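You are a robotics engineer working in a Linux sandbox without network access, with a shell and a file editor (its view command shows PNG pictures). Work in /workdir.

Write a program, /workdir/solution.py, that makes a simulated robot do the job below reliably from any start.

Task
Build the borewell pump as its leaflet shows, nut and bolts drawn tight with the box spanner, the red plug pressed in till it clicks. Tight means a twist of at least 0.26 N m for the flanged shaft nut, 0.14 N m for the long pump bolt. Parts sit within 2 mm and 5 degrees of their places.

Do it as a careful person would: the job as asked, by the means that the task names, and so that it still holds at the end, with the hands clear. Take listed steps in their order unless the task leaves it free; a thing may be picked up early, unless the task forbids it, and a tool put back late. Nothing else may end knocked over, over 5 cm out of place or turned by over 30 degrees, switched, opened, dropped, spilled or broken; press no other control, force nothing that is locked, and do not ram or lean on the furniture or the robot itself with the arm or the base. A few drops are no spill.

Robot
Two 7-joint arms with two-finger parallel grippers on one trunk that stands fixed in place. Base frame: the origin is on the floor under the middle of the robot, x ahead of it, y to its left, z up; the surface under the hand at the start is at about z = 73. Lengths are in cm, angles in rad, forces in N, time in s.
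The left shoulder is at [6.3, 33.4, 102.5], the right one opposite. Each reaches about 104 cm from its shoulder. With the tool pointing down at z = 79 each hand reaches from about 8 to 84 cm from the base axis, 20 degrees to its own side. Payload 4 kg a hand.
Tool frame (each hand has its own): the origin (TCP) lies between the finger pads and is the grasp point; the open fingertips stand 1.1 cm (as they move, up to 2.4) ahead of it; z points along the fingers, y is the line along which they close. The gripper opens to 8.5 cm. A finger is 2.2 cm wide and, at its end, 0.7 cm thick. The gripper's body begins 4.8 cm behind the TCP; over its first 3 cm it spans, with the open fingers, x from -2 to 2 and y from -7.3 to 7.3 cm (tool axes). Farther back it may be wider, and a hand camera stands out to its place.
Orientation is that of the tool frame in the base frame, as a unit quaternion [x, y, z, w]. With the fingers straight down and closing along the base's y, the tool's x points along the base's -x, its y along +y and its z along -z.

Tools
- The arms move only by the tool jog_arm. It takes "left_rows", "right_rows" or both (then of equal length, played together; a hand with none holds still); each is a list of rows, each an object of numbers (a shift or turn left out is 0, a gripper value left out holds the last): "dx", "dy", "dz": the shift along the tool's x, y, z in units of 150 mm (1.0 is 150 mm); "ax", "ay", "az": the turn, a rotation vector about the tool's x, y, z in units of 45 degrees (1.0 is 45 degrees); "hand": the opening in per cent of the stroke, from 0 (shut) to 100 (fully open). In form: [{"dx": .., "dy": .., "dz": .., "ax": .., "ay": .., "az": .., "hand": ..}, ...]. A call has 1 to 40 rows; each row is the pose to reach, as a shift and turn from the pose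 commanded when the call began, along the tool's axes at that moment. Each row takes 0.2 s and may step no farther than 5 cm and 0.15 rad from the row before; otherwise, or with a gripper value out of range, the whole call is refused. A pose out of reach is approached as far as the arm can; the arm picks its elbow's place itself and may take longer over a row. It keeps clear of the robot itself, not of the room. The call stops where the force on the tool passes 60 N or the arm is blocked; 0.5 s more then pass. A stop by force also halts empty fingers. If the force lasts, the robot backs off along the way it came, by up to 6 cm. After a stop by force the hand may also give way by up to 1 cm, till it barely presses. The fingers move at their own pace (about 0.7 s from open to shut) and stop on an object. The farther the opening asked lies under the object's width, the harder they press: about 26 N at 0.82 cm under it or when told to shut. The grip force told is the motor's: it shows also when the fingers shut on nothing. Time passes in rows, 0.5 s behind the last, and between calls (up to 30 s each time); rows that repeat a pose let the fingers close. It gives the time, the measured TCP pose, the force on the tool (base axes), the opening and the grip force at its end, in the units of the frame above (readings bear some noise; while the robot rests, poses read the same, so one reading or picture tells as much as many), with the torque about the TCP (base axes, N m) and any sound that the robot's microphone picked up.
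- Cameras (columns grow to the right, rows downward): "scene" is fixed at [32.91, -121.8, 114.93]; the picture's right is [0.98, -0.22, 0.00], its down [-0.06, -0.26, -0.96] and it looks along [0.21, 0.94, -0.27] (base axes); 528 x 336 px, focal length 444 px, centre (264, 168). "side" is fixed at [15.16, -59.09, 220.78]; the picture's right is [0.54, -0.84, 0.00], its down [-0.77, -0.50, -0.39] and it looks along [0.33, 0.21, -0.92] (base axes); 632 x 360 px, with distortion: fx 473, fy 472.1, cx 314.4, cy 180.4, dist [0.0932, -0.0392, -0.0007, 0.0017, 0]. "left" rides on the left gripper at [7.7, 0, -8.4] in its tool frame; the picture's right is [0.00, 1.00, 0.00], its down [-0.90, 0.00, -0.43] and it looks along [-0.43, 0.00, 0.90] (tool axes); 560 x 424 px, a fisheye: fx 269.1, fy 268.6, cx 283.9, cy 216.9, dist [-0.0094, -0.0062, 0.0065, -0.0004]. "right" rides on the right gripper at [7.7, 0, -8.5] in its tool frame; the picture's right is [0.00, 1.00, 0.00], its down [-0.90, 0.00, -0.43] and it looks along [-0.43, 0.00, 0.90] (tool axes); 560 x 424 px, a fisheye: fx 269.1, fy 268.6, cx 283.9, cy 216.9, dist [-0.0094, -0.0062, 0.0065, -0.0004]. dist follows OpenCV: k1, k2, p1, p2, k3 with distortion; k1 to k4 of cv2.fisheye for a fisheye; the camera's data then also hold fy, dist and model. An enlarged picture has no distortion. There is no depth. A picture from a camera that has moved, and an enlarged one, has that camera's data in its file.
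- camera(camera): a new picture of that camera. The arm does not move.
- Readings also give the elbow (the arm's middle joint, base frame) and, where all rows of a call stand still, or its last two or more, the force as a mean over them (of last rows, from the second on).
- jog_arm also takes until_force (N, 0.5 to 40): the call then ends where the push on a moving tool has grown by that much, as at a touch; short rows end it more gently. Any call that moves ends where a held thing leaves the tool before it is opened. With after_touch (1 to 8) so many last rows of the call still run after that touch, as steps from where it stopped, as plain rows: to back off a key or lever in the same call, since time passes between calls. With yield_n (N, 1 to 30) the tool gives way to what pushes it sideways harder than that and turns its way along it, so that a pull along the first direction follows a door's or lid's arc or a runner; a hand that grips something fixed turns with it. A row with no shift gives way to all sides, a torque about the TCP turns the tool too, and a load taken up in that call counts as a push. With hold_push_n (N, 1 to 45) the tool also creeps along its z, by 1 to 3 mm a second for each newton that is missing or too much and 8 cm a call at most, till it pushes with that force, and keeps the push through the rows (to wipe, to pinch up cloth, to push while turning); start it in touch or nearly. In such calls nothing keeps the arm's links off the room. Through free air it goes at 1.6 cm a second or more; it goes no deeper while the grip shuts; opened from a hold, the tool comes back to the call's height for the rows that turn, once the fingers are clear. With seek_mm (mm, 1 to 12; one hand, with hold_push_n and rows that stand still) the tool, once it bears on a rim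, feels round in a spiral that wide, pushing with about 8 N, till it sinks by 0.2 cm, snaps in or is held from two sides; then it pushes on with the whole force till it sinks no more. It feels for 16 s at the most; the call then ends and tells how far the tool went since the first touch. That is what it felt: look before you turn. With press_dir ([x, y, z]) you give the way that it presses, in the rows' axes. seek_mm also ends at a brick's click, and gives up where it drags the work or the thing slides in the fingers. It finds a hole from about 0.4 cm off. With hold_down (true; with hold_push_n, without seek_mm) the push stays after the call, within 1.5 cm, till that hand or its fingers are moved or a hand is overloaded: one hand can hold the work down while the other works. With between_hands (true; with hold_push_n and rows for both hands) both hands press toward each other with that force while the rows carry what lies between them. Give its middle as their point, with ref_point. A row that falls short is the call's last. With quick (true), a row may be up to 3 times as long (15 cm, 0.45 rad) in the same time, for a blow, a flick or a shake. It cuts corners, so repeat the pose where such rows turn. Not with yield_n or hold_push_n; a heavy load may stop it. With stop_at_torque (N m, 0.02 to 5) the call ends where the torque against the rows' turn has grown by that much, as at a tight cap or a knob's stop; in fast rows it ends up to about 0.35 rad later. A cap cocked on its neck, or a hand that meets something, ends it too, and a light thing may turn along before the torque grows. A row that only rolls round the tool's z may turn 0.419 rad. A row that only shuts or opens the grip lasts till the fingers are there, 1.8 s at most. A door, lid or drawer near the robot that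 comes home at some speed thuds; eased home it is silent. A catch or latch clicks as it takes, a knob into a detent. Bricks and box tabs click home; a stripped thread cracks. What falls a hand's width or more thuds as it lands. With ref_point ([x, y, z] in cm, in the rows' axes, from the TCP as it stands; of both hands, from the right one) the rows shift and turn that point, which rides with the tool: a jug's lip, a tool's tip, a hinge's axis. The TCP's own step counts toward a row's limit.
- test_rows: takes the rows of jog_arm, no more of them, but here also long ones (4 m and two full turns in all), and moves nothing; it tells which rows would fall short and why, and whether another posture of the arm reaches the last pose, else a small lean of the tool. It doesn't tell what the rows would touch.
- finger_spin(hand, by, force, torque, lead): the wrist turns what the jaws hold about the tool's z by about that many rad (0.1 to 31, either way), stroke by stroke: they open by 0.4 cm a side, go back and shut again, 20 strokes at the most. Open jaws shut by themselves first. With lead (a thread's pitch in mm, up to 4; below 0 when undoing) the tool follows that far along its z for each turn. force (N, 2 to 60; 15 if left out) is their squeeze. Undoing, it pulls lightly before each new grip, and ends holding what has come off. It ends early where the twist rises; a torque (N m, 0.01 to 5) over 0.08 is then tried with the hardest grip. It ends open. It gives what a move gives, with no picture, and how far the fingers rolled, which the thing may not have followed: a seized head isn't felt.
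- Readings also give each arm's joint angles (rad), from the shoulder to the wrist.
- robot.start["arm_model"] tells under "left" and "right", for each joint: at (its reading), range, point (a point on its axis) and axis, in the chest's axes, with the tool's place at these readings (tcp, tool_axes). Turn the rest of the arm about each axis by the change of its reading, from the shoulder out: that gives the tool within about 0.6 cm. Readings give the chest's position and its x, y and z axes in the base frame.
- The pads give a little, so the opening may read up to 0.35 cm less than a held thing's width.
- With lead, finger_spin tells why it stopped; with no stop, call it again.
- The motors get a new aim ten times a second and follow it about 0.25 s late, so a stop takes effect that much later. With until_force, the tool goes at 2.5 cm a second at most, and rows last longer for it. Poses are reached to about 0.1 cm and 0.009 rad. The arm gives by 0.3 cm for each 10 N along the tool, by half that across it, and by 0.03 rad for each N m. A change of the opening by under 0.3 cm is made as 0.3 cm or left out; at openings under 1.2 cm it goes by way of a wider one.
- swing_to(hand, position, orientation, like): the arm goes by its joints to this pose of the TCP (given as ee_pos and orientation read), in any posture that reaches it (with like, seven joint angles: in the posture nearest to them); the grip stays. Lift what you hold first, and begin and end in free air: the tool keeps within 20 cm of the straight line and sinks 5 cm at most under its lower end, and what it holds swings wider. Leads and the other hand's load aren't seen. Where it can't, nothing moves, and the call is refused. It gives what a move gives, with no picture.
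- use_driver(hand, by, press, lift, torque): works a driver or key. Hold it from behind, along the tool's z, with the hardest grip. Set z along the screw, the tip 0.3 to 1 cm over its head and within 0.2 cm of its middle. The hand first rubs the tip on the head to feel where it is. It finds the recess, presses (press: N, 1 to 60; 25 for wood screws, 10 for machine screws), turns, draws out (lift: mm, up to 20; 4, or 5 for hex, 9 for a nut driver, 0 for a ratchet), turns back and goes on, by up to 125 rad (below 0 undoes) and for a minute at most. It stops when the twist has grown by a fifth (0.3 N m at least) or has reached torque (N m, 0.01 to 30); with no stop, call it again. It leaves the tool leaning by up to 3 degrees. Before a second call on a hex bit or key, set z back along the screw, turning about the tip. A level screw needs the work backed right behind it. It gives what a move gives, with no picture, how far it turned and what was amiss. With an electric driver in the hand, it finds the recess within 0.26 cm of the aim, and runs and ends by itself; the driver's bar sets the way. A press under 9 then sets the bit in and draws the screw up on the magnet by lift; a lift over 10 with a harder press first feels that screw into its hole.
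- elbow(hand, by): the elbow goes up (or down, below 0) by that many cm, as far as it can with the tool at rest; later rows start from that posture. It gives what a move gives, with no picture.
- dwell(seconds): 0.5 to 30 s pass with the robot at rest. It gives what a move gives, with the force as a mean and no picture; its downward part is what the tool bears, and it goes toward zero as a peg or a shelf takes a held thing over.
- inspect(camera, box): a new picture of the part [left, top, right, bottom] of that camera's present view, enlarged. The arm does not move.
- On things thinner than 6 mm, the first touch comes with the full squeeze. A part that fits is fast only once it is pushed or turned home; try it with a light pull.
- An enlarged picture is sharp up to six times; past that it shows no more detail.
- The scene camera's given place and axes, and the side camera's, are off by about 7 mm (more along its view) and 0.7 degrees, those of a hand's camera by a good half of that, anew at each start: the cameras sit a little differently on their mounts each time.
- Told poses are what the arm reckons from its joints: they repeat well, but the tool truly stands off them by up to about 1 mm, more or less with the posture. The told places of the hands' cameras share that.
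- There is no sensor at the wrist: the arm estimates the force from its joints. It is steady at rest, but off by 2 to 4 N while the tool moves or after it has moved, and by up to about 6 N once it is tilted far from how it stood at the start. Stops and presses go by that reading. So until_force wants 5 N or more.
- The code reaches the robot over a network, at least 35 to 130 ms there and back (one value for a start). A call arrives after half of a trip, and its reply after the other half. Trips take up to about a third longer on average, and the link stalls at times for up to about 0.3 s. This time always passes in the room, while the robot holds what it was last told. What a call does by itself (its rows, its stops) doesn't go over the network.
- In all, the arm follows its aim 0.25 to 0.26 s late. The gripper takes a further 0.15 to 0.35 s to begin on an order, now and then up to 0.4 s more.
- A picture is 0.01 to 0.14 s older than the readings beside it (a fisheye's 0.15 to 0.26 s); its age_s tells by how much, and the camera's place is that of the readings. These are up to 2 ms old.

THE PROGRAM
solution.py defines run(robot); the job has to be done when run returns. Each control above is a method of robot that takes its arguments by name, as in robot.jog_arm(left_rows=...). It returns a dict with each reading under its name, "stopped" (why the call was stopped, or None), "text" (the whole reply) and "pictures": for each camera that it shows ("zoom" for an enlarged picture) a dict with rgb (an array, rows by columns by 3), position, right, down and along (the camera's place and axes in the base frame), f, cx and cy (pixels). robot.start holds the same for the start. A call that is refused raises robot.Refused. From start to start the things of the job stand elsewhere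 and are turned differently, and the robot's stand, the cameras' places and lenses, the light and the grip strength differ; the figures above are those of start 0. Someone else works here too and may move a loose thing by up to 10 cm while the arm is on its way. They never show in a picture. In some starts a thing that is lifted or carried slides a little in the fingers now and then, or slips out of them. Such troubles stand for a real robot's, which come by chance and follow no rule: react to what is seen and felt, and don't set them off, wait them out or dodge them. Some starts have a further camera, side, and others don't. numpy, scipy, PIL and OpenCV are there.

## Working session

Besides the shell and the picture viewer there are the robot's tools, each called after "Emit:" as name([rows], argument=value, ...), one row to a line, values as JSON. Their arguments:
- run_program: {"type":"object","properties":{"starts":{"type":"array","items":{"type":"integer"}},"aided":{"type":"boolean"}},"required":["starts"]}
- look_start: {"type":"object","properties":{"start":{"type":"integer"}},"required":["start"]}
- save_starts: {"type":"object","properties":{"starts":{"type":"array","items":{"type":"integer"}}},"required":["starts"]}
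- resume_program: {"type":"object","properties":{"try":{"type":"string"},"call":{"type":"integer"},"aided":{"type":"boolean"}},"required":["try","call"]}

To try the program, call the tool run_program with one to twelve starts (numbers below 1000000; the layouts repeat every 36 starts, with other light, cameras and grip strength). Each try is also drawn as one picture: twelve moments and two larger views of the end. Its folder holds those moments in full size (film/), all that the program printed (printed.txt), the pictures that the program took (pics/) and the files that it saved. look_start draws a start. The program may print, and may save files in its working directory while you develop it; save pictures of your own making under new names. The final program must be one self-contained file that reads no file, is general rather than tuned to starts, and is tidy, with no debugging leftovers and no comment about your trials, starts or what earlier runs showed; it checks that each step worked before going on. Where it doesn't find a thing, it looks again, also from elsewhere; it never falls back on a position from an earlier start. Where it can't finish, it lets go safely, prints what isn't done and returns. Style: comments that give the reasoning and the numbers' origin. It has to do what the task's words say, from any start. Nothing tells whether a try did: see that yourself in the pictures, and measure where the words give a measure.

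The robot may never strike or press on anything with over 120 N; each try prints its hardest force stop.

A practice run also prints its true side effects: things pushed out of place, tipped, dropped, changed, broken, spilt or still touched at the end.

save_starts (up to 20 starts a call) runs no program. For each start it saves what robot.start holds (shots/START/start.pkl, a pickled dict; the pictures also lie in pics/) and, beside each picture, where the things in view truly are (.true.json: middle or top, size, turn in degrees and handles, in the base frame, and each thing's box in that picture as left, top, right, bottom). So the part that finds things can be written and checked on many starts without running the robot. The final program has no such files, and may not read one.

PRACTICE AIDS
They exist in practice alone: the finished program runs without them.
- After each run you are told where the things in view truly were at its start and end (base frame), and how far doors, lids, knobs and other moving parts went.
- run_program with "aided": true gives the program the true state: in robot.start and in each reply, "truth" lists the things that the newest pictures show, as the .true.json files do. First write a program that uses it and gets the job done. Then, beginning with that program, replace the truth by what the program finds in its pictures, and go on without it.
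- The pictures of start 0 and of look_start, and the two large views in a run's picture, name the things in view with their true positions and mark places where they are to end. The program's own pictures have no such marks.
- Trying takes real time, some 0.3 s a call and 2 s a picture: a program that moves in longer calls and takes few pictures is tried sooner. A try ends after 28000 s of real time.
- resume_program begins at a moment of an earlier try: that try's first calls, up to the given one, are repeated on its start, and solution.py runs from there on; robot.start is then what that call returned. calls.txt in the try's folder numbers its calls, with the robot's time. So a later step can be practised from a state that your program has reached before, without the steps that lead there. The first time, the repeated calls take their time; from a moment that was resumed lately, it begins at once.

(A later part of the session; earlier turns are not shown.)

```bash
cd /workdir; cat src/i_finder.py src/i_fitter.py
```

```text
# ---------------------------------------------------------------- finding the parts

SEEN = 0.4  # Fits that score less than this are not trusted: true ones reach 0.55 to 0.8.
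SURE = 0.6  # A part that scores less may lie otherwise than was thought.
# Where the camera goes for a round of pictures, as bearing (degrees) and distance from the shoulder.
STATIONS = ((0, 48), (22, 66), (45, 45), (-10, 32), (-38, 52), (-20, 68), (3, 68))
# The parts as they are sought: those that are hardest to mistake come first.
ON_TABLE = [VALVE, *[BOWL] * 4, HEAD, *[IMPELLER] * 4, POPPET, PLUG, SLEEVE]
ON_PERCHES = [SPANNER, BOLT, BOLT, WASHER, NUT]


def guesses_at(thing, tilt, table):
    """The poses that a thing may have near its place, if it rests at this tilt."""
    kind = thing.kind
    if tilt % 180:
        turns = np.arange(0, 360, 6 if tilt >= 90 else 400 / tilt)
    else:
        turns = np.arange(0, max(kind.period / DEG, 1), 10)
    # The head rolls till one of its lugs is on the table; the nut lies on a flat.
    rolls = {(HEAD, 90): (-32, -16, 0, 16, 32, 90), (HEAD, 124): (-30, 0, 30), (NUT, 116): (30,)}.get(
        (kind, tilt), (0, 30) if kind is NUT and tilt % 180 else (0,))
    place = np.r_[thing.middle[:2], thing.pose.p[2] if thing.perched and not tilt else table]
    return [kind.resting(place, about_z(turn * DEG) @ spin([0, tilt * DEG, 0]) @ about_z(roll * DEG))
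            for turn in turns for roll in rolls]


def attitude(views, thing, table):
    """The best fit to two pictures among all the ways in which a thing can lie."""
    kind, shape, fits = thing.kind, thing.kind.shape, []
    spread = leeway([0.3, 0.3, 0.02], [3, 3, 4])
    # The nut and the washer may also hang askew on a peg.
    for tilt in (0, 20, *(40, 60) * (kind in ON_PERCHES), *kind.rests):
        found = sorted((slide(views[0], shape, pose, 2.5, spread) for pose in guesses_at(thing, tilt, table)),
                       key=lambda pair: -pair[0])
        tried = []
        for _, pose in found:
            if len(tried) < 4 and all(np.linalg.norm(pose.beyond(other)[3:]) > 25 * DEG for other in tried):
                tried.append(pose)
                pose = refine(views[:1], shape, pose, spread, 0.15).pose
                # How far along the first line of sight it lies shows in the second picture.
                along = leeway([0.02, 0.02, 0.5], 0, swing_onto(UP, unit(views[0].cam.p - pose.p)))
                depths = [pose.nudged(along[:, 2] * k) for k in range(-2, 5)]
                pose = locate(views[1], shape, depths, 0.15, along, 1).pose
                pose = refine(views, shape, pose, leeway(0.2, 5), 0.12).pose
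                scores = [refine([view], shape, pose, leeway(0.04, 0.5)).score for view in views]
                score = min(np.mean(scores), 2 * min(scores))  # What shows in only one picture is not there.
                # Of two fits that match as well, the one that explains more edges is the true one.
                edges = sum(len(view.edge_points(shape, pose)[0]) for view in views)
                fits.append(((score - 0.3) * edges, Fit(pose, score)))
    print('   study', kind.name, ' '.join('%.0f:%.2f:%.0f' % (fit.pose.tilt / DEG, fit.score, m) for m, fit in sorted(fits, key=lambda pair: -pair[0])[:5]))  # DBG
    return max(fits, key=lambda pair: pair[0])[1]


class Finder:
    """Keeps track of the things on the table, with the camera of the right arm. That arm does
    the work: only it reaches over the pump with the fingers down."""

    def __init__(self, robot):
        self.robot, self.room = robot, Room()
        self.hand, self.left = Picker(robot, 'right', self.room), Picker(robot, 'left', self.room)
        self.wanted = ON_TABLE + ON_PERCHES
        self.base = self.rack = None
        self.tours = 0

    def tour(self):
        """A round of pictures; each round is taken from places a little off those of the last."""
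        turn, rise = ((0, 0), (7, 3), (-7, 0))[self.tours % 3]
        self.tours += 1
        views = []
        for bearing, distance in STATIONS:
            self.hand.travel(self.hand.station((bearing + turn) * DEG, distance - rise, 35 + rise), STROKE)
            views.append(self.hand.look())
        return views

    def set_up(self):
        """Finds what is fixed to the table, sets the camera by the base, and finds the parts."""
        views = self.tour()
        survey = Survey(views, self.room)
        self.room.things = [survey.fixture(kind) for kind in (BASE, LEAFLET)]
        self.base = calibrate(self.hand, self.room.things[0].pose)
        self.room.table = self.base.p[2]
        for view in views:
            view.cam = view.told @ self.hand.fix
        survey = Survey(views, self.room)
        self.room.edge = survey.edge
        self.room.things = [Thing(BASE, self.base), survey.fixture(LEAFLET)]
        for thing in self.room.things:
            survey.claim(thing)
        rack = survey.fixture(RACK)
        handles = survey.sightings(SPANNER, lift=0.4, least=0.1)
        survey.claim(rack)
        tray = survey.fixture(TRAY)
        washers = survey.sightings(WASHER, lift=1.5)
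        if not handles or not washers:
            raise Trouble('the spanner or the washer is nowhere to be seen')
        # Rack and tray look alike from both ends; the spanner and the washer tell which is which.
        for thing, mark, end in ((rack, handles[0], -1), (tray, washers[0], 1)):
            if thing.pose.inv()(mark.p)[1] * end < 0:
                thing.pose = thing.pose @ Pose([0, 0, 0], about_z(math.pi))
        self.rack = rack.pose
        perches = [(SPANNER, handles[0]), (WASHER, washers[0]), (NUT, tray.pose @ Pose([0, -2.5, 1.2])),
                   *[(BOLT, rack.pose @ hole) for hole in BOLT_HOLES]]
        self.room.things += [rack, tray] + [Thing(SCREW, thing.pose @ Pose([0, end * (thing.kind.bulk[1] + 1.1), 0]))
                                            for thing in (rack, tray) for end in (-1, 1)]
        self.room.things += [Thing(kind, pose, loose=True, perched=True) for kind, pose in perches]
        self.take_stock(survey)

    def take_stock(self, survey, refuted=()):
        """Finds the parts that lie on the table, bar at places where a close look has found none."""
        self.room.things = [thing for thing in self.room.things if thing.perched or not thing.loose]
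        for kinds in (ON_TABLE, ON_PERCHES):
            # What stood in the rack or on the tray may have fallen onto these, so it is sought there too.
            bare = (RACK, TRAY) if kinds is ON_PERCHES else ()
            survey.claim_only(thing for thing in self.room.things if thing.kind not in bare)
            for search, kind in itertools.product((survey.standing, survey.fallen), dict.fromkeys(kinds)):
                missing = self.wanted.count(kind) - len(self.spare(kind))
                wrong = [thing.middle[:2] for thing in refuted if thing.kind is kind]
                if not missing:
                    continue
                found = [Thing(kind, pose, loose=True) for pose in search(kind, missing + len(wrong))]
                found = [thing for thing in found if all(math.dist(thing.middle[:2], p) > 1.5 for p in wrong)]
                for thing in found[:missing]:
                    self.room.things.append(thing)
                    survey.claim(thing)
        print('   stock', [(t.kind.name[:4] + '~' * int(t.tipped), *t.middle[:2].round(1)) for t in self.room.things if t.loose and not t.perched])  # DBG

    def spare(self, kind):
        return [thing for thing in self.room.things if thing.kind is kind and thing.loose]

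    def examine(self, thing):
        """Measures an upright thing from close by, and gives the score of the fit."""
        kind, pose = thing.kind, thing.pose
        yaw = 8 if kind.period else 0
        if kind is BOLT:  # It leans in its hole.
            view = self.hand.look([pose([0, 0, 8]), pose([0, 0, kind.face])], 1.6)
            spread = leeway([0.15, 0.15, 0.1], [2, 2, yaw], pivot=2 * UP)
        else:
            view = self.hand.look(pose([0, 0, kind.face]), max(kind.bulk[:2]) + kind.radius + 1.5)
            spread = leeway([0.3, 0.3, 0.1], [kind is SPANNER, kind is SPANNER, yaw])
        view.screen = RACK.shape, self.rack
        fit = locate(view, kind.shape, kind.turnings(pose, 30), 1.4, spread, 7)
        if fit.score > SEEN:  # One picture tells depth poorly, but the height that it stands at is known.
            ray = fit.pose([0, 0, kind.face]) - view.cam.p
            thing.pose = fit.pose.moved(ray * (pose.p[2] - fit.pose.p[2]) / ray[2])
        return fit.score

    def study(self, thing):
        """Finds how a thing lies, from two sides; False if it is not there."""
        kind, table, views = thing.kind, self.room.table, []
        if kind in LONG:
            middle, size = thing.pose(PIVOT * UP), PIVOT
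        else:
            middle, size = thing.middle, max(kind.height / 2, kind.radius + kind.bulk[1])
        for pose in self.hand.vantages(thing, middle, 16 + size):
            self.hand.travel(pose, STROKE)
            views.append(self.hand.look(middle, size + 2.5))
        fit = trace(views, thing, self.room) if kind in LONG else attitude(views, thing, table)
        middle = fit.pose([0, 0, kind.height / 2])
        twins = (twin for twin in self.room.things if twin.kind is kind and twin is not thing)
        if fit.score < (0.43 if kind in LONG else 0.35) or any(math.dist(middle, twin.middle) < 1.5 for twin in twins):
            return False
        if fit.pose.tilt < 6 * DEG and kind is not BOLT:  # So slight a tilt is the fit's own error.
            fit.pose = fit.pose.turned(swing_onto(fit.pose.R[:, 2], UP), middle)
        # Heights are the least sure of all; so what is near its perch, the table or the tray's top rests on that.
        thing.perched &= abs(fit.pose.p[2] - thing.pose.p[2]) < 0.5 and fit.pose.tilt < 30 * DEG
        low = fit.pose(kind.points)[:, 2].min() - table
        if thing.perched:
            sink = fit.pose.p[2] - thing.pose.p[2]
        else:
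            sink = low if low < 0.25 else min(low - TRAY.face, 0)
        thing.pose = fit.pose.moved(-sink * UP)
        return True


# ---------------------------------------------------------------- taking the parts

LEANS = (30, 35, 40, 45, 50)  # Leaning so, the hand's body passes the shaft while a part goes down it.
BOLT_LEANS = (-20, -25, -30, -35, -40)  # Leaning so, the camera sees past the fingers to a long thing's tip.
# A part that has landed on a rim is tried again so far aside: along the line of sight, then across it.
ASIDE = ((0, 0, 0), (0, 0, 0), (0.12, 0, 0), (-0.12, 0, 0), (0, 0.12, 0), (0, -0.12, 0))
STUCK = 30  # The cost of a push that ends where no hand can take the part; one that does costs under 20.


def measure_load(views, kind, pose, heading):
    """Finds how a load sits in the fingers: it may have slid down between the pads, or swung
    about them. Gives its pose in the room, or None if it does not show."""
    shape, axes, pivot = TUBE if kind is SPANNER else kind.shape, about_z(heading), pose.R[:, 2] * (kind.floor + 0.7)
    shift, span = ([0.2, 0.05, 0.3], 2.2) if kind in LONG else ([0.4, 0.1, 0.3], 0.7)
    spread = leeway(shift, [2, 5, 5 if kind.period else 0], axes, pivot)
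    swings = range(-7, 8) if kind is BOLT else (-3, 0, 3)
    if kind is NUT:  # Too little of it shows to tell so much; but held by two flats, it stays as it was taken.
        spread, swings = leeway([0.06, 0.06, 0.3], [1, 1.5, 5], axes, pivot), (0,)
    slid = [pose.moved(-down * UP) for down in (1.05, 0.7, 0, 0.35, -0.35)]
    pose = locate(views[0], shape, slid, span, spread, 3).pose
    if kind is HEAD:  # Held by its round neck, it may have turned.
        pose = locate(views[0], shape, kind.turnings(pose, 12), 0.2, spread, 3).pose
    # A swing shows only in a few edges, so the first fit is tried against swung ones.
    swung = [pose.turned(spin(axes[:, 1] * swing * DEG), pose.p + pivot) for swing in swings]
    if kind is BOLT:  # The sharper picture tells the tip from the other end of the thread.
        tip = leeway(0.01, [2, 5, 0], axes, pivot)
        swung = [locate(views[-1], shape, swung, 0.2, tip, 6).pose]
    fit = refine(views, shape, locate(views[0], shape, swung, 0.3 * (kind is not BOLT), spread, 3).pose, spread, 0.06)
    return fit.pose if fit.score > SEEN else None


class Fitter(Finder):
    """Takes the parts, after pushing them free or standing them up where that is needed."""

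    def open_spots(self, thing, avoid=None):
        """Places in easy reach, those first that are farthest from all things and from the table's edge."""
        others = [block for other in self.room.things if other is not thing for block in other.blocks]
        spots = [np.r_[(self.hand.shoulder + distance * level(bearing * DEG))[:2], self.room.table]
                 for distance in range(36, 61, 4) for bearing in range(-40, 60, 6)]
        spots = [spot for spot in spots if avoid is None or math.dist(spot, avoid) > 20]
        return sorted(spots, key=lambda spot: 0.1 * np.linalg.norm(spot - thing.middle) - min(
            self.room.inside(spot) - 3, 9, *[outside(pose.inv()(spot), bulk) for pose, bulk in others]))[:12]

    def ways_out(self, thing):
        """The straight shifts along the table that are open to a part, each with a cost; that is
        under STUCK for those that end where a hand can take it."""
        kind, room, ways = thing.kind, self.room, []
        maps, points = [room.heights(margin, -0.6, thing) for margin in (0.25, 0.7)], grasp_skin(kind.width)
        for heading in np.arange(0, 360, 10) * DEG:
            ends = []
            for length in range(3, 20, 2):
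                end = Thing(kind, Pose(np.r_[thing.middle[:2], room.table] + length * level(heading)))
                if room.shortfall(maps[0], end.pose(outline(kind.bulk, -0.4))) > 0 or room.inside(end.pose.p) < 4:
                    break
                grasps = [(arm, grasp_at(end, arm.bearing(end.pose.p) + turn * DEG * arm.inward, 45 * DEG))
                          for arm in (self.left, self.hand) for turn in range(-20, 61, 10)]
                count = sum(room.shortfall(tops, arm.body(grasp, points)) <= 0 for arm, grasp in grasps
                            if arm.awkward(grasp.moved(HOVER * UP)) < math.inf for tops in maps)
                # Where no single shift will do, the next best is one out of the rack's lee.
                lee = max(10 - outside(self.rack.inv()(end.pose.p), RACK.bulk), 0)
                ends.append((length + (-3 * min(count, 5) if count else STUCK + 4 * lee), length))
            ways += [(cost, length * level(heading)) for cost, length in sorted(ends)[:2]]
        return sorted(ways, key=lambda way: way[0])

    def plan_push(self, thing, ways):
        """The arm, first pose and shift of a push along one of these ways, or None."""
        room, starts = self.room, list(pushes(thing.kind))
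        maps = (0, room.heights(0.7, -0.6, thing)), (15, room.heights(0.25, -0.6, thing, brush=0.45))
        tries = [(cost + extra, shift, tops) for cost, shift in ways for extra, tops in maps]
        for _, shift, tops in sorted(tries, key=lambda way: way[0]):
            foot = Pose([*thing.middle[:2], room.table], about_z(math.atan2(shift[1], shift[0])))
            shift = shift + RUN_UP * unit(shift)
            for start, arm in itertools.product(starts, (self.left, self.hand)):
                if arm.can_push(foot @ start, (foot @ start).moved(shift), tops):
                    print('   push', arm.side, thing.kind.name, thing.pose.p, shift, (foot @ start).R[:, 2], tops is maps[0][1], '%.0f' % _)  # DBG
                    return arm, foot @ start, shift
        return None

    def fish(self, thing, ways):
        """Draws a part out of a corner that no hand gets into, with a bolt's tip in its bore.
        The bolt goes back into the rack."""
        hand, kind = self.hand, thing.kind
        for _, shift in ways:
            far = max(thing.pose, thing.pose.moved(shift), key=lambda end: math.dist(end.p, hand.shoulder))
            if any(hand.plan_grasp(bolt, BOLT_LEANS, far) for bolt in self.spare(BOLT)):
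                break
        else:
            thing.misses += 1
            return
        print('   fish', kind.name, thing.pose.p, shift)  # DBG
        self.fetch(BOLT, BOLT_LEANS, far)
        over = hand.delivery(hand.load.pose, far, 0).moved(thing.pose.p - far.p + (kind.height + 0.8) * UP)
        thing.pose = self.insert(thing.pose, over, (kind.shape, thing.pose), 0.35)
        start = hand.pose
        hand.ease(start.moved(shift), 0.5, until_force=10)
        thing.pose, thing.begun = thing.pose.moved(hand.pose.p - start.p), True
        home = max((self.rack @ hole for hole in BOLT_HOLES),
                   key=lambda hole: min((math.dist(hole.p, bolt.pose.p) for bolt in self.spare(BOLT)), default=0))
        self.insert(home, hand.delivery(hand.load.pose, home.moved(4.8 * UP), 0), (BOLT_HOLE, home), 0.3)
        hand.let_go(home, loose=True, perched=True)

    @contextlib.contextmanager
    def using(self, arm):
        """The left arm comes in only while the right one keeps to its own side."""
        if arm is self.left:
            self.hand.retire()
            arm.swing(arm.posture(arm.berth))
        try:
            yield arm
        finally:
            if arm is self.left:
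                arm.retire()

    def bring_out(self, thing):
        """Gets a thing a step nearer to standing upright in the open, with either arm. If neither
        can take it, the parts around it are cleared away; failing that it is pushed or drawn out."""
        crowd = [other for other in self.room.things if other.loose and not other.perched and other is not thing
                 and other.kind not in LONG and math.dist(other.middle, thing.middle) < 16]
        for part, arm in itertools.product([thing, *crowd], (self.hand, self.left)):
            if part is not thing and arm is self.hand and not self.study(part):
                return self.room.things.remove(part)
            plan = arm.plan_turn(part, self.open_spots(part, thing.middle if part is not thing else None))
            if plan:
                with self.using(arm):
                    return arm.turn(part, *plan)
        ways, bored = self.ways_out(thing), thing.kind in BORED and not thing.tipped
        plan = self.plan_push(thing, [way for way in ways if way[0] < STUCK or not bored])
        if plan:
            with self.using(plan[0]) as arm:
                arm.push(thing, *plan[1:])
        elif bored:
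            self.fish(thing, ways)
        else:
            thing.misses += 1

    def confirm(self, thing, grasp):
        """Takes a close look at a thing, first from over its grasp; False if it is not there."""
        hand, kind, score = self.hand, thing.kind, 0
        if grasp:
            hand.travel(grasp.moved(HOVER * UP), kind.width + GAPE)
            score = self.examine(thing)
        if kind in LONG and (score > SEEN or thing.perched and not thing.misses and not thing.begun):
            return True  # Left in the rack it can hardly be missed, so the jaws get one try anyway.
        return (score > SURE and kind not in self.room.dropped) or self.study(thing)

    def handle(self, thing, leans, target):
        """Takes a thing so that it can be fitted, or else turns or pushes it toward that."""
        hand, kind = self.hand, thing.kind
        if not thing.tipped:
            grasp, width = hand.plan_grasp(thing, leans, target), kind.width
        else:
            ways = ((grasp, width) for grasp, width, _ in (hand.tiltings(thing, [0]) if kind is BOLT else [])
                    if hand.can_carry(thing, grasp, width, hand.delivery(grasp.inv() @ thing.pose, target, 0)))
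            grasp, width = next(ways, (None, 0))
        if grasp:
            hand.take(thing, grasp, width)
        elif kind is BOLT and not thing.tipped:
            thing.misses += 1  # A bolt that stands can be neither turned nor pushed.
        else:
            self.bring_out(thing)

    def fetch(self, kind, leans, target):
        """Finds a part of this kind and takes hold of it."""
        hand, refuted, tours = self.hand, [], self.tours
        for _ in range(20):
            spare = sorted(self.spare(kind), key=lambda thing: np.linalg.norm(thing.pose.p - hand.shoulder))
            spare = [thing for thing in spare if thing.begun] or spare
            if not spare:
                if self.tours > tours + 6:  # By now it has been sought twice from all places.
                    break
                self.take_stock(Survey(self.tour(), self.room), refuted)
                if refuted and not self.spare(kind):  # With no other place left, a given-up one gets a second look.
                    refuted[0].misses = 0
                    self.room.things.append(refuted.pop(0))
                continue
            # Those that are hard to get at are left till last; by then there is more room.
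            plans = ((thing, hand.plan_grasp(thing, leans, target)) for thing in spare if not thing.tipped)
            thing, grasp = next((plan for plan in plans if plan[1]), (spare[0], None))
            try:
                if thing.misses < 3 and self.confirm(thing, grasp):
                    self.handle(thing, leans, target)
                else:
                    self.room.things.remove(thing)
                    refuted.append(thing)
                    self.take_stock(Survey(self.tour(), self.room), refuted)
            except Blocked:
                if hand.load:
                    raise
            if hand.load:
                hand.shunned.clear()
                return
        raise Trouble(f'the {kind.name} could not be found and taken')

    # ------------------------------------------------------------ measuring in the hand

    def sight(self, over, shape, guesses):
        """Holds the load just short of the tool pose `over`, and measures it and a mark of the
        given shape in one picture, so that the camera's own errors drop out. Gives the mark's
        pose; its turn is measured too if there are several guesses at that."""
        hand, kind = self.hand, self.hand.load.kind
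        for aside in (0, 1.5, -1.5):  # If the load does not show, it is tried against another background.
            back = about_z(hand.heading(over)) @ [max(kind.radius, 1) + 1.2, aside, 0]
            hand.travel(over.moved(-back))
            held = hand.pose @ hand.load.pose
            if kind in LONG:  # One picture for its whole length, and a sharper one for its tip and the mark.
                views = [hand.look([held.p, held([0, 0, kind.floor])], 2.0),
                         hand.look([held.p + back - 2.4 * UP, held.p + back, held([0, 0, 1.5])], 1.5)]
            else:
                views = [hand.look(held([0, 0, kind.height / 4]) + 0.3 * back, max(kind.bulk[:2]) + kind.radius + 2.5)]
            held = measure_load(views, kind, held, hand.heading(hand.pose))
            if held:
                break
        else:
            raise Trouble(f'the {kind.name} does not show in the fingers')
        hand.load.pose = hand.pose.inv() @ held
        views[-1].screen = kind.shape, held
        spread = leeway([0.1, 0.1, 0.06], [0, 0, 5 * (len(guesses) > 1)])
        return locate(views[-1], shape, guesses, 0.4, spread, len(guesses)).pose

    def insert(self, place, over, mark, drop, trust=1.0):
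        """Lowers the load from the tool pose `over` to `drop` above its place. It is aimed by a
        `mark`, a shape and its pose; of the sideways shift that the camera finds for that, the
        share `trust` is followed. Gives the place as the camera has it."""
        hand, kind, (shape, pose) = self.hand, self.hand.load.kind, mark
        threaded, above = kind in (NUT, BOLT), over @ hand.load.pose
        period = 0 if threaded else kind.period
        for attempt, aside in enumerate(ASIDE):
            seen = self.sight(over, shape, [pose]) @ pose.inv() @ place
            if attempt != 1:
                seen = seen.moved((1 - trust) * (place.p - seen.p) * [1, 1, 0])
            goal = hand.upright(seen.moved(drop * UP + about_z(hand.heading(hand.pose)) @ aside), period)
            if hand.lower(goal, 8 if threaded else 10) < 0.25 or (threaded and hand.caught()):
                return seen
            over = hand.upright(above, period)
        raise Trouble(f'the {kind.name} does not go down')
```

```bash
cd /workdir; cat src/j_build.py src/k_run.py; cat src/c_shapes.py
```

```text
# ---------------------------------------------------------------- the steps of the leaflet

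class Builder(Fitter):
    """Puts the pump together."""

    def __init__(self, robot):
        super().__init__(robot)
        self.pump = base_shape()  # Grows with each part that is fitted.
        self.top = STUD
        self.parts = {}  # The part last fitted of each kind.
        self.bolts = {}  # By the side of the pump that they are on.
        self.tip_error = 0.0  # How much higher the spanner's tip is than the camera makes it.

    @property
    def mishaps(self):
        """What can end a step. A ValueError comes of a fit that has nothing to go on."""
        return Trouble, self.robot.Refused, ValueError

    def start(self):
        self.left.move(Pose(self.left.shoulder + [36, 9, 10], self.left.pose.R), 4)
        self.hand.swing(self.hand.posture(self.hand.station(0, 50, 42)))

    def check(self, thing, turn):
        """Measures a part on the pump from a slant, where its height shows as a shift."""
        hand, kind, place = self.hand, thing.kind, thing.pose
        heading, middle = hand.bearing(place.p) + turn, place([0, 0, kind.face])
        hand.travel(hand.aimed(middle + 17 * UP - 10 * level(heading), heading, 30 * DEG))
        view = hand.look(middle, max(kind.bulk[:2]) + max(kind.radius, 2.5) + 1.5)
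        view.screen = kind.shape, place
        pump = locate(view, self.pump, [self.base], 0.3, leeway(0.1, 0)).pose
        view.screen = self.pump, pump
        guesses = [pose.moved(pump.p - self.base.p + high * UP)
                   for high in (0.8, 0, 0.4) for pose in kind.turnings(place, 12 * (kind is HEAD))]
        fit = locate(view, kind.shape, guesses, 0.1, leeway([0.05, 0.05, 0.2], [1.5, 1.5, 3 if kind.period else 0]), 4)
        return Fit(fit.pose.moved(self.base.p - pump.p), fit.score)

    def seated(self, thing, felt=True):
        """Whether a part sits in its place; if not, it is marked to be taken again. If the hand
        has `felt` it go down, only two pictures that agree can overrule that."""
        fits = []
        for turn in (EASY, 100 * DEG):
            fits.append(self.check(thing, turn))
            off = fits[-1].pose.beyond(thing.pose)
            # The head's lugs have to stand over those of the base, for the bolts to find their threads.
            askew = fits[-1].pose.tilt > 4 * DEG or (thing.kind is HEAD and abs(off[5]) > 2 * DEG)
            if fits[-1].score > SEEN and off[2] < 0.3 and not askew:
                return True
        if felt and min(fit.score for fit in fits) < SEEN:
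            return True
        thing.pose = max(fits, key=lambda fit: fit.score).pose
        thing.loose = thing.perched = thing.begun = True
        return False

    def bring(self, kind, place, leans):
        """Fetches a part, and gives the tool pose that holds it over its place, just clear of the pump."""
        hand, above = self.hand, Pose([*place.p[:2], self.base.p[2] + self.top + 0.8], place.R)
        if hand.load is None:
            self.fetch(kind, leans, above)
        return hand.delivery(hand.load.pose, above, 0 if kind in (NUT, BOLT) else kind.period)

    def fitted(self, thing):
        seat = thing.pose.p[2] - self.base.p[2]
        self.wanted.remove(thing.kind)
        self.pump.stacked(thing.kind.shape, seat)
        self.top = max(self.top, seat + thing.kind.height)
        self.parts[thing.kind] = thing

    def stack(self, kind, seat, drop=0.1, on=None):
        """Fits a part whose underside belongs `seat` over the table; it is let go `drop` above
        that. It is aimed by the whole pump, or by the one part that it goes `on`."""
        hand, place = self.hand, self.base @ Pose([0, 0, seat])
        for _ in range(3):
            try:
                over = self.bring(kind, place, LEANS)
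                # A washer from the table is held from above, so the hand cannot take it so far down the shaft.
                high = drop + 2.5 * (kind is WASHER and not hand.taken.perched)
                if on:
                    self.insert(place, over, (on.shape, self.parts[on].pose), high)
                else:  # The casing parts have play on each other; following them only part way keeps them straight.
                    self.insert(place, over, (self.pump, self.base), high, trust=0.6)
                if kind is IMPELLER:  # It has 5 degrees of play on the shaft, and the nut will drag it clockwise.
                    hand.ease(hand.pose.turned(about_z(2.5 * DEG), (hand.pose @ hand.load.pose).p))
                thing, felt = hand.let_go(place), True
            except Slipped:
                if math.dist(hand.pose.p[:2], place.p[:2]) > 6:
                    raise
                thing, felt = hand.taken, False  # It has fallen over the pump, and maybe into its place.
                thing.pose, thing.loose = place, False
            if self.seated(thing, felt):
                self.fitted(thing)
                return
        raise Trouble(f'the {kind.name} does not sit in its place')

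    def run_down(self):
        """Turns what the jaws hold down its thread, of 1 mm pitch, till it is snug."""
        hand, start, turns = self.hand, self.hand.pose.p, 0
        for _ in range(6):
            reply = hand.read(self.robot.finger_spin(hand=hand.side, by=31, lead=1.0, torque=0.05))
            turns += reply['fingers rolled'] / (2 * math.pi)
            hand.pose = hand.measured
            print('   z', hand.pose.p)  # DBG
            if hand.said('twist'):
                return
            # The wrist creeps up from stroke to stroke, so it is set back onto the head; that has 6 mm to go in all.
            if hand.width < 1.5:
                hand.grip(1.7)
            hand.move(Pose(start - min(0.1 * turns, 0.6) * UP, hand.pose.R), 0.3, until_force=8)
        raise Trouble('the thread does not take')

    def set_nut(self):
        """Sets the nut on the shaft's end, and keeps hold of it."""
        place = self.base @ Pose([0, 0, 13.8])
        self.insert(place, self.bring(NUT, place, (0,)), (SLEEVE.shape, self.parts[SLEEVE].pose), 0.6)
        self.hand.load = None  # From here on the thread holds it.
        self.room.things.append(Thing(NUT, place))
        self.fitted(self.room.things[-1])

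    def set_bolt(self, side):
        """Puts a bolt through the head's lug on this side; it comes to stand on its thread."""
        hand, lug = self.hand, self.parts[HEAD].pose @ Pose([0, side * LUG, 0])
        place = lug @ Pose([0, 0, 2.6 - SHANK])
        over = self.bring(BOLT, place, BOLT_LEANS)
        # A bolt from the table is held by its shank, so it has to be let go higher up.
        seen = self.insert(place, over, (EYE, lug), 0.95 if hand.taken.perched else 3.85)
        self.bolts[side] = hand.let_go(Pose(seen.p + 0.65 * UP, about_z((hand.pose @ hand.load.pose).yaw)))
        self.wanted.remove(BOLT)

    def spin_bolt(self, side):
        """Takes the bolt's head from straight above, by two flats, and runs it down."""
        hand, bolt = self.hand, self.bolts[side]
        hand.shift(3 * UP)
        for _ in range(2):  # The first look may call for a turn of the hand; then it looks again.
            point = bolt.pose([0, 0, SHANK + 0.2 + fingertip(1.0)])
            grasps = (Pose(point, hand_axes(bolt.pose.yaw + k * BOLT.period, 0)) for k in range(6))
            grasp = min(grasps, key=hand.awkward)
            hand.move(grasp.moved(2 * UP))
            self.examine(bolt)
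        hand.move(grasp, 0.3, until_force=8)
        self.run_down()
        bolt.pose = self.parts[HEAD].pose @ Pose([0, side * LUG, 2.6 - SHANK])

    def take_spanner(self):
        if self.hand.load is None:
            self.fetch(SPANNER, BOLT_LEANS[:3], self.base @ Pose([0, 0, self.top + 0.8]))

    def put_spanner_back(self):
        """Its hole leaves 1 mm of play and has no chamfer. So the tube is tilted, its low edge is
        dipped in and drawn against the wall, and then it is righted."""
        hand = self.hand
        self.take_spanner()
        home = self.rack @ Pose([0, -4.6, 0.4])
        # The tip's way, as shift ahead, height and tilt; the hole's mouth is 4 cm up.
        dip = (-0.15, 4.7, 10), (-0.15, 4.0, 10), (0.12, 3.95, 10), (0.05, 3.6, 10), (0, 3.2, 0)
        for _ in range(3):
            seen = self.sight(hand.delivery(hand.load.pose, home.moved(4.8 * UP), math.pi), HOLSTER, [home])
            goal = hand.upright(seen, math.pi)
            out = level(hand.heading(goal))
            way = [goal.moved(z * UP).turned(spin(np.cross(UP, out) * tilt * DEG), seen.p + z * UP).moved(x * out)
                   for x, z, tilt in dip]
            hand.ease(way[0], 1.0)
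            hand.carry([pose for a, b in zip(way, way[1:]) for pose in hand.glide(a, b, 0.15, 0.03)], until_force=14)
            for aside in ASIDE[1:]:  # The socket can catch once more 1.2 cm in; then it is tried a little aside.
                if hand.lower(goal.moved(0.15 * UP + about_z(hand.heading(goal)) @ aside)) < 0.3:
                    hand.let_go(home, loose=True, perched=True)
                    return
                hand.ease(hand.pose.moved(0.4 * UP))
        raise Trouble('the spanner does not go back into the rack')

    def engage(self, thing):
        """Sets the spanner's socket on a hexagon head; False if it rides on top of it."""
        hand, kind = self.hand, thing.kind
        flats = Pose([0, 0, 0], about_z(30 * DEG))  # The socket's flats face along the handle.
        for _ in range(2):  # The first look may call for a turn of the hand; then it looks again.
            above = Pose([*thing.pose.p[:2], self.base.p[2] + self.top + 0.7], thing.pose.R) @ flats
            over = hand.delivery(hand.load.pose, above, kind.period)
            seen = self.sight(over, kind.shape, kind.turnings(thing.pose, 30))
            turn, thing.pose = wrap(seen.yaw - thing.pose.yaw, kind.period), Pose(thing.pose.p, seen.R)
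            if abs(turn) < 8 * DEG:
                break
        # The tip's place is least sure along the line of sight; earlier touches tell how far it is off.
        ray = hand.pose.R @ (hand.load.pose.p - hand.mount.p)
        seen = seen.moved(-self.tip_error * ray / ray[2])
        start = hand.upright(seen.moved((kind.height + 0.2) * UP) @ flats, kind.period)
        hand.lower(start)
        # Rocked to and fro under a light push, it slides down its chamfer from 2 mm off.
        hand.carry([start.turned(about_z(8 * DEG * math.sin(i * math.pi / 4)), seen.p) for i in range(21)],
                   hold_push_n=7, press_dir=(-UP @ start.R).tolist())
        sunk = start.p[2] - hand.pose.p[2] - 0.2 - 0.12  # The arm gives 1.2 mm under that push.
        print('   sunk %.2f' % sunk)  # DBG
        depth = (0.76 if kind is NUT else 0.66) * (sunk > 0.33)  # The hexagon's height over the flange.
        self.tip_error = np.clip(self.tip_error + 0.8 * (sunk - depth), -0.4, 0.4)
        hand.ease(hand.pose.moved((0.25 if sunk > 0.33 else 1.5) * UP))
        return sunk > 0.33

    def wrench(self, torque):
        """One stroke of the spanner, in short steps; True once the twist is there. The torque
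        reading is off by up to 0.2 N m, so the twist also has to pry the jaws apart a little,
        which takes about 0.45 N m."""
        hand = self.hand
        start, axis, idle, width = hand.pose, (hand.pose @ hand.load.pose).p, hand.torque[2], hand.width
        turn, tight = 0, False
        while not tight and turn < 95 and hand.bend(start.turned(about_z(-(turn + 7) * DEG), axis)):
            turn += 7
            hand.ease(start.turned(about_z(-turn * DEG), axis))
            twist, spread = hand.torque[2] - idle, hand.width - width
            print('    turn', turn, 'twist %.2f (%.2f) spread %.2f' % (twist, hand.torque[2], spread))  # DBG
            tight = (twist > torque and spread > 0.04) or (twist > torque / 2 and spread > 0.25)
        # Turned back into the middle of its 13 degrees of play, the socket comes off freely.
        hand.ease(start.turned(about_z(-(turn - (11 if tight else 8)) * DEG), axis))
        hand.ease(hand.pose.moved(1.5 * UP))
        hand.ease(start.moved(1.5 * UP))
        return tight

    def tighten(self, thing, torque):
        self.take_spanner()
        for _ in range(10):
            if self.engage(thing) and self.wrench(torque):
                return
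        raise Trouble(f'the {thing.kind.name} does not come tight')

    def press_plug(self):
        hand, place = self.hand, self.parts[PLUG].pose
        finger = Pose(place([0, 0, PLUG.height + fingertip(0) + 1.0]), hand_axes(hand.bearing(place.p) + EASY, 0))
        hand.travel(finger, 0)
        for force in (15, 32):
            hand.move(finger.moved(-2.5 * UP), 0.1, until_force=force)
            clicked = hand.said('snap') or hand.said('click')
            print('   press', force, hand.measured.p[2] - finger.p[2] + 1, hand.force)  # DBG
            hand.move(finger, 0.5)
            if clicked:
                return
        raise Trouble('the plug does not click')

    def steps(self):
        """The leaflet's steps. Seats are heights over the table, summed from the parts' outlines."""
        steps = [('raise the arms', self.start), ('look round', self.set_up),
                 ('thrust washer', lambda: self.stack(WASHER, 4.2, 1.4))]
        for i in range(4):
            steps += [(f'impeller {i + 1}', lambda i=i: self.stack(IMPELLER, 4.6 + 2 * i, 0.35)),
                      (f'bowl {i + 1}', lambda i=i: self.stack(BOWL, 4.5 + 2 * i))]
        return steps + [
            ('sleeve', lambda: self.stack(SLEEVE, 12.6, 0.3)),
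            ('shaft nut', self.set_nut),
            ('run the nut down', self.run_down),
            ('tighten the nut', lambda: self.tighten(self.parts[NUT], 0.65)),
            ('spanner back after the nut', self.put_spanner_back),
            ('valve body', lambda: self.stack(VALVE, 12.5)),
            ('poppet', lambda: self.stack(POPPET, 15.2)),
            ('discharge head', lambda: self.stack(HEAD, 15.9)),
            ('first bolt', lambda: self.set_bolt(1)),
            ('run the first bolt down', lambda: self.spin_bolt(1)),
            ('second bolt', lambda: self.set_bolt(-1)),
            ('run the second bolt down', lambda: self.spin_bolt(-1)),
            ('tighten the first bolt', lambda: self.tighten(self.bolts[1], 0.45)),
            ('tighten the second bolt', lambda: self.tighten(self.bolts[-1], 0.45)),
            ('spanner back after the bolts', self.put_spanner_back),
            ('plug', lambda: self.stack(PLUG, 19.6, 0.2, HEAD)),
            ('press the plug', self.press_plug)]

    def build(self, steps):
        """Works through the steps and strikes off each that is done. One that goes wrong is begun
        again with new pictures; a slip counts less than other trouble, since it comes by chance."""
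        setbacks = 0
        while steps:
            try:
                steps[0][1]()
            except self.mishaps as mishap:
                print('SLIP' if isinstance(mishap, Slipped) else 'AGAIN ' + _tb.format_exc()[-600:], mishap, self.hand.pose.p)  # DBG
                self.hand.look()  # DBG
                setbacks += 1 if isinstance(mishap, Slipped) else 2
                if setbacks > 5:
                    raise
            else:
                mark(self, steps[0][0])  # DBG
                setbacks = 0
                steps.pop(0)

    def withdraw(self):
        """Leaves the hand empty and clear of the work."""
        hand = self.hand
        try:
            if hand.load and hand.load.kind is SPANNER:
                self.put_spanner_back()
            hand.retire()
        except self.mishaps as mishap:
            print(f'The hand could not be taken clear: {mishap}.')


def run(robot):
    builder = Builder(robot)
    steps = builder.steps()
    try:
        builder.build(steps)
    except builder.mishaps as mishap:
        print(f'Stopped: {mishap}. Not done: ' + ', '.join(name for name, _ in steps) + '.')
    else:
        print('The pump is built.')
    builder.withdraw()


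# ---------------------------------------------------------------- the things
# Outlines are (radius, height) in cm from each thing's own underside, measured on the parts.

SOCKET = [(2.4, 0.48), (2.68, 0.48), (2.77, 0), (2.9, 0)]
LUG = 4.0  # The bolts stand this far from the pump's axis.
SHANK = 15.8  # A bolt's length under its flange.
STUD = 14.69  # The height of the shaft's threaded end.


def spigot(z):
    """The rim of a casing part whose shoulder is at z; the next part's socket goes over it."""
    return [(2.9, z), (2.645, z), (2.645, z + 0.33), (2.524, z + 0.45), (2.4, z + 0.45)]


def base_shape():
    shape = Shape(0.2).block((-4.59, -6.6, 0), (4.59, 6.6, 0.55))
    for corner in ((3.5, 5.5), (-3.5, 5.5), (-3.5, -5.5), (3.5, -5.5)):
        shape.hexagon(1.04, 1.0, corner)
    shape.turned([(0, 0.55), (2.9, 0.55, 0)] + spigot(4.5) + [(2.4, 4.2, 0), (0, 4.2)])
    for y in (-LUG, LUG):
        shape.turned([(0.31, 2.7, 0), (0.895, 2.7), (0.895, 4.1), (0.67, 4.1), (0.31, 3.75)], (0, y))
    shape.solid([(0, 3.9), (0.55, 3.9), (0.55, 13.3), (0.28, 13.7), (0.28, 14.6), (0.17, STUD), (0, STUD)])
    for corner in hex_corners(1.11, 5.0):
        shape.line(corner, corner + 8 * UP, unit(corner * [1, 1, 0]))
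    shape.gap = 0.06
    return shape.hexagon(1.11, 13.3).ring(0.2, STUD)


HEAD_LUG = [(0.325, 0.5), (0.745, 0.5), (0.745, 2.6), (0.477, 2.6), (0.325, 2.44)]


def head_shape():
    shape = Shape().turned(SOCKET + [(2.9, 2.35), (2.65, 2.6), (1.64, 2.6), (1.64, 4.2), (1.4, 4.2),
                                     (1.3, 4.09), (1.3, 2.24), (2.4, 2.24, 0)])
    for y in (-LUG, LUG):
        shape.turned(HEAD_LUG, (0, y))
    return shape


def tube_shape():
    return Shape(0.1).turned([(0.5, 0, 0), (0.835, 0), (0.835, 2.2), (0.59, 2.2), (0.59, 7.8, 0), (0.5, 7.8, 0)])


def bolt_shape():
    shape = Shape(0.06).turned([(0, 0), (0.28, 0, 0), (0.28, SHANK, 0), (0.64, SHANK), (0.64, SHANK + 0.08, 0),
                                (0.5, SHANK + 0.13, 0), (0.45, 16.55, 0), (0, 16.55)])
    for corner in hex_corners(1.0, SHANK + 0.25):
        shape.line(corner, corner + 0.5 * UP, unit(corner * [1, 1, 0]))
    shape.hexagon(1.0, 16.55).hexagon(0.91, 16.6)
    shape.gap = 0.02  # Both ends of the bright thread get much weight, or one may be taken for the other.
    shape.ring(0.3, 0.06, out=(1, 0)).ring(0.3, 1.8, out=(1, 0))
    shape.gap = 0.25
    return shape


def rack_shape():
    shape = Shape(0.25).block((-2.2, -8, 0), (2.2, 8, 4.4))
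    for y, r in ((-4.6, 0.93), (1.7, 0.38), (6.2, 0.38)):
        shape.ring(r, 4.41, (0, y), (-1, 1))
    return shape


def leaflet_shape():
    """The leaflet's board: its foot runs along y, and it leans back toward x at 60 degrees."""
    shape = Shape(1.0)
    left, right, up = np.array([-1.5, 21.3, 0.05]), np.array([-1.5, -21.3, 0.05]), np.array([15, 0, 26])
    return shape.line(left, right, UP).line(left, left + up, UP).line(right, right + up, UP)


def outline(bulk, grown=0.0):
    """Points round a bulk's foot, counter-clockwise."""
    a = (np.arange(32) + 0.5) * math.pi / 16
    out = np.c_[np.cos(a), np.sin(a), 0 * a]
    return np.sign(out) * [bulk[0], bulk[1], 0] + out * (bulk[2] + grown)


def outside(points, bulk):
    """How far points lie outside of a bulk as seen from above, in its own frame."""
    beyond = np.abs(points[..., :2]) - bulk[:2]
    return np.linalg.norm(np.maximum(beyond, 0), axis=-1) + np.minimum(beyond.max(-1), 0) - bulk[2]


class Thing:
    """One thing on the table. `loose` ones are still to be fitted, and others may move them;
    `perched` ones stand in the rack or on a peg; `begun` ones have been handled already."""
    begun, misses = False, 0

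    def __init__(self, kind, pose, loose=False, perched=False):
        self.kind, self.pose, self.loose, self.perched = kind, pose, loose, perched

    @property
    def middle(self):
        return self.pose([0, 0, self.kind.height / 2])

    @property
    def tipped(self):
        return self.pose.tilt > 35 * DEG

    @property
    def hull(self):
        """Points round its bulk, at heights no more than 2 cm apart."""
        foot = outline(self.kind.bulk)
        return self.pose(np.vstack(np.linspace(foot, foot + self.kind.height * UP, int(self.kind.height / 2) + 2)))

    @property
    def blocks(self):
        return [(self.pose @ Pose([*at, 0]), bulk) for at, bulk in self.kind.blocks]


class Kind:
    """One sort of thing.
    bulk: the room that it takes, a box of half sizes x and y grown by a radius, and its height.
    colour: log(red / green), log(blue / green) and log(green), each less the table's; taken so,
    they stay the same in any light. `face` is the height at which most of that colour shows.
    period: the turn in degrees after which it looks the same (0 if it is round).
    grip: the width across which the fingers take it, and the height that their tips keep.
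    rests: the tilts in degrees at which it can come to rest after a fall.
    waists: heights and widths across which it can be taken when it lies so.
    more: further bulks that rise from it, each with its place."""

    def __init__(self, name, shape, bulk, colour, face, period=0, grip=(0, 0), rests=(), waists=(), more=()):
        self.name, self.shape, self.bulk, self.colour, self.face = name, shape, bulk, colour, face
        self.period, self.radius, self.height = period * DEG, bulk[2], bulk[3]
        self.width, self.floor = grip
        self.rests, self.waists = rests, waists
        self.blocks = [((0, 0), bulk), *more]
        self.points = np.vstack([shape.pts, *shape.lumps])

    def turnings(self, pose, most):
        """The pose turned about its axis by up to `most` degrees either way, in steps of some
        1 mm at its corners: a fit draws edges in from no farther."""
        step = 2 if self.bulk[1] else 10
        count = int(most / step) if self.period else 0
        return [pose @ Pose([0, 0, 0], about_z(k * step * DEG)) for k in range(-count, count + 1)]

    def resting(self, place, R):
        """Its pose when it rests, turned by R, with its middle over a place."""
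        return Pose(place - np.r_[R[:2, 2] * self.height / 2, (self.points @ R[2]).min()], R)


BROWN, STEEL = (0.24, -0.08, -0.55), (-0.13, 0.2, 0.0)
BASE = Kind('base', base_shape(), (4.6, 6.6, 0, 0.55), (0.51, 0.04, -0.75), 0.55, 180,
            more=[((0, 0), (0, LUG, 0.9, 4.1)), ((0, 0), (0, 0, 2.9, 4.95)), ((0, 0), (0, 0, 0.64, STUD))])
# Rack and tray are screwed down by a bracket at each end; the tray has pegs for the washer and the nut.
RACK = Kind('rack', rack_shape(), (2.2, 8, 0, 4.4), BROWN, 3.5, 180, more=[((0, 0), (1.1, 10, 0, 0.3))])
TRAY = Kind('tray', Shape(0.25).block((-1.57, -4.5, 0), (1.57, 4.5, 0.6)), (1.57, 4.5, 0, 0.55), BROWN, 0.6, 180,
            more=[((0, 0), (1.1, 6.5, 0, 0.3)), ((0, 2.5), (0, 0, 0.9, 1.5)), ((0, -2.5), (0, 0, 0.5, 1.2))])
SCREW = Kind('screw', Shape(), (0, 0, 0.5, 0.65), STEEL, 0.65)
LEAFLET = Kind('leaflet', leaflet_shape(), (1.5, 21.3, 0, 2.6), (-0.14, 0.17, 0.5), 2.6, 90,
               more=[((8 + z * 0.29, 0), (10 - z * 0.29, 21.3, 0, z + 2)) for z in range(0, 26, 2)])
# In the hand the spanner is measured by its tube alone: its rounded handle would spoil the fit.
TUBE = tube_shape().screen((-3.3, -0.9, 7.7), (3.3, 0.9, 9.6))
HOLSTER = Shape(0.06).ring(0.93, 4.0, out=(-1, 1))  # The mouth of the hole that it stands in.
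SPANNER = Kind('spanner', tube_shape().lump((0, 0, 8.7), (3.2, 0.775, 0.89), 0.35),
               (3.2, 0.8, 0, 9.6), (0.08, -0.68, 0.2), 8.9, 180, (1.6, 6.8), [90.4],
               [(5.4, 1.18), (4.2, 1.18), (0.9, 1.67)])
WASHER = Kind('washer', Shape().turned([(0.69, 0), (1.5, 0), (1.5, 0.4), (0.756, 0.4, 0), (0.69, 0.32)]),
              (0, 0, 1.5, 0.4), (0.62, 0, -0.45), 0.4, 0, (3.0, -0.6), [90], [(0.2, 3.0)])
IMPELLER = Kind('impeller',
                Shape().turned([(0.6, 0, 0), (1.3, 0), (1.3, 0.5), (2.25, 0.5), (2.25, 1.2), (0.9, 1.2),
                                (0.9, 2.0), (0.6, 2.0, 0)]).hexagon(1.16, 2.0, out=(-1, 1)),
                (0, 0, 2.25, 2.0), (-0.14, 0.22, -0.85), 1.0, 60, (4.5, 0.12), [90, 180], [(0.85, 4.5)])
BOWL = Kind('bowl', Shape().turned(SOCKET + spigot(2.0)).turned([(1, 1.49), (2.11, 1.49), (2.11, 1.6), (1, 1.6)]),
            (0, 0, 2.9, 2.45), (-0.09, 0.055, 0.28), 1.5, 0, (5.8, 0.25), [90, 180], [(1.0, 5.8)])
SLEEVE = Kind('sleeve', Shape().turned([(0.72, 0), (0.945, 0), (0.945, 1.2), (0.748, 1.2), (0.668, 1.1)]),
              (0, 0, 0.945, 1.2), BROWN, 0.7, 0, (1.89, 0.12), [90], [(0.6, 1.89)])
NUT = Kind('nut', Shape(0.06).turned([(0.31, 0), (0.95, 0), (0.95, 0.11), (0.875, 0.23), (0.5, 0.23, 0),
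                                      (0.5, 1.0, 0), (0.31, 1.0)]).hexagon(1.0, 1.0),
           (0, 0, 0.95, 1.0), STEEL, 0.3, 60, (1.0, 0.33), [116, 180], [(0.06, 1.9)])
VALVE = Kind('valve body', Shape().turned(SOCKET + spigot(3.4) + [(2.4, 3.3, 0), (1.48, 3.3), (1.35, 3.17),
                                                                  (1.35, 2.8), (2.4, 2.8, 0)]),
             (0, 0, 2.9, 3.85), STEEL, 2.4, 0, (5.8, 0.9), [90, 180], [(1.7, 5.8)])
POPPET = Kind('poppet',
              Shape().turned([(0, 0), (1.135, 0), (1.29, 0.15), (1.29, 0.6), (1.9, 0.6), (1.9, 0.8), (1.805, 0.8),
                              (1.805, 0.94), (1.65, 1.1), (0.64, 1.1), (0.64, 2.48), (0.54, 2.6), (0, 2.6)]),
              (0, 0, 1.9, 2.6), (-0.54, 0.69, -0.57), 1.0, 0, (1.28, 1.25), [127, 180], [(0.7, 3.8)])
HEAD = Kind('head', head_shape(), (0, 1.85, 2.9, 4.2), (0.12, -0.2, -0.35), 1.8, 180, (3.28, 2.75),
            [90, 124, 180], [(1.2, 5.8), (3.9, 3.28)])
EYE = Shape(0.04).turned(HEAD_LUG)
PLUG = Kind('plug', Shape().turned([(0, 0), (1.25, 0), (1.25, 0.65), (1.8, 0.65), (1.8, 1.6), (1.65, 1.75), (0, 1.75)]),
            (0, 0, 1.8, 1.75), (0.88, 0.16, -0.55), 1.3, 0, (3.6, 0.25), [50, 90, 180], [(1.1, 3.6)])
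BOLT = Kind('bolt', bolt_shape(), (0, 0, 0.64, 16.6), STEEL, 16.6, 60, (1.28, SHANK - 0.75), [88.7],
            [(z, 0.56) for z in (13.7, 10, 6.5)])
BOLT_HOLES = [Pose([0, y, 0.4]) for y in (1.7, 6.2)]  # Where the bolts stand in the rack.
BOLT_HOLE = Shape(0.03).ring(0.38, 4.0, out=(-1, 1))
BORED = (IMPELLER, BOWL, SLEEVE, VALVE, HEAD)  # These have a bore that takes a bolt's tip.
# The long things as sticks: both ends, the radius, and weights for log red, green and blue that
# make its colour come out about 1 over that of the wood.
BRIGHT, BLACK, YELLOW = (-2.3, -1.2, 3.5), (-1.2, -1.4, 1.8), (0.2, 1.25, -1.45)
LONG = {BOLT: [((0, 0, 0), (0, 0, SHANK), 0.28, BRIGHT), ((0, 0, SHANK), (0, 0, 16.6), 0.56, BRIGHT)],
        SPANNER: [((0, 0, 0), (0, 0, 2.2), 0.83, BLACK), ((0, 0, 2.2), (0, 0, 7.8), 0.59, BLACK),
                  ((-3.1, 0, 8.7), (3.1, 0, 8.7), 0.95, YELLOW)]}
```

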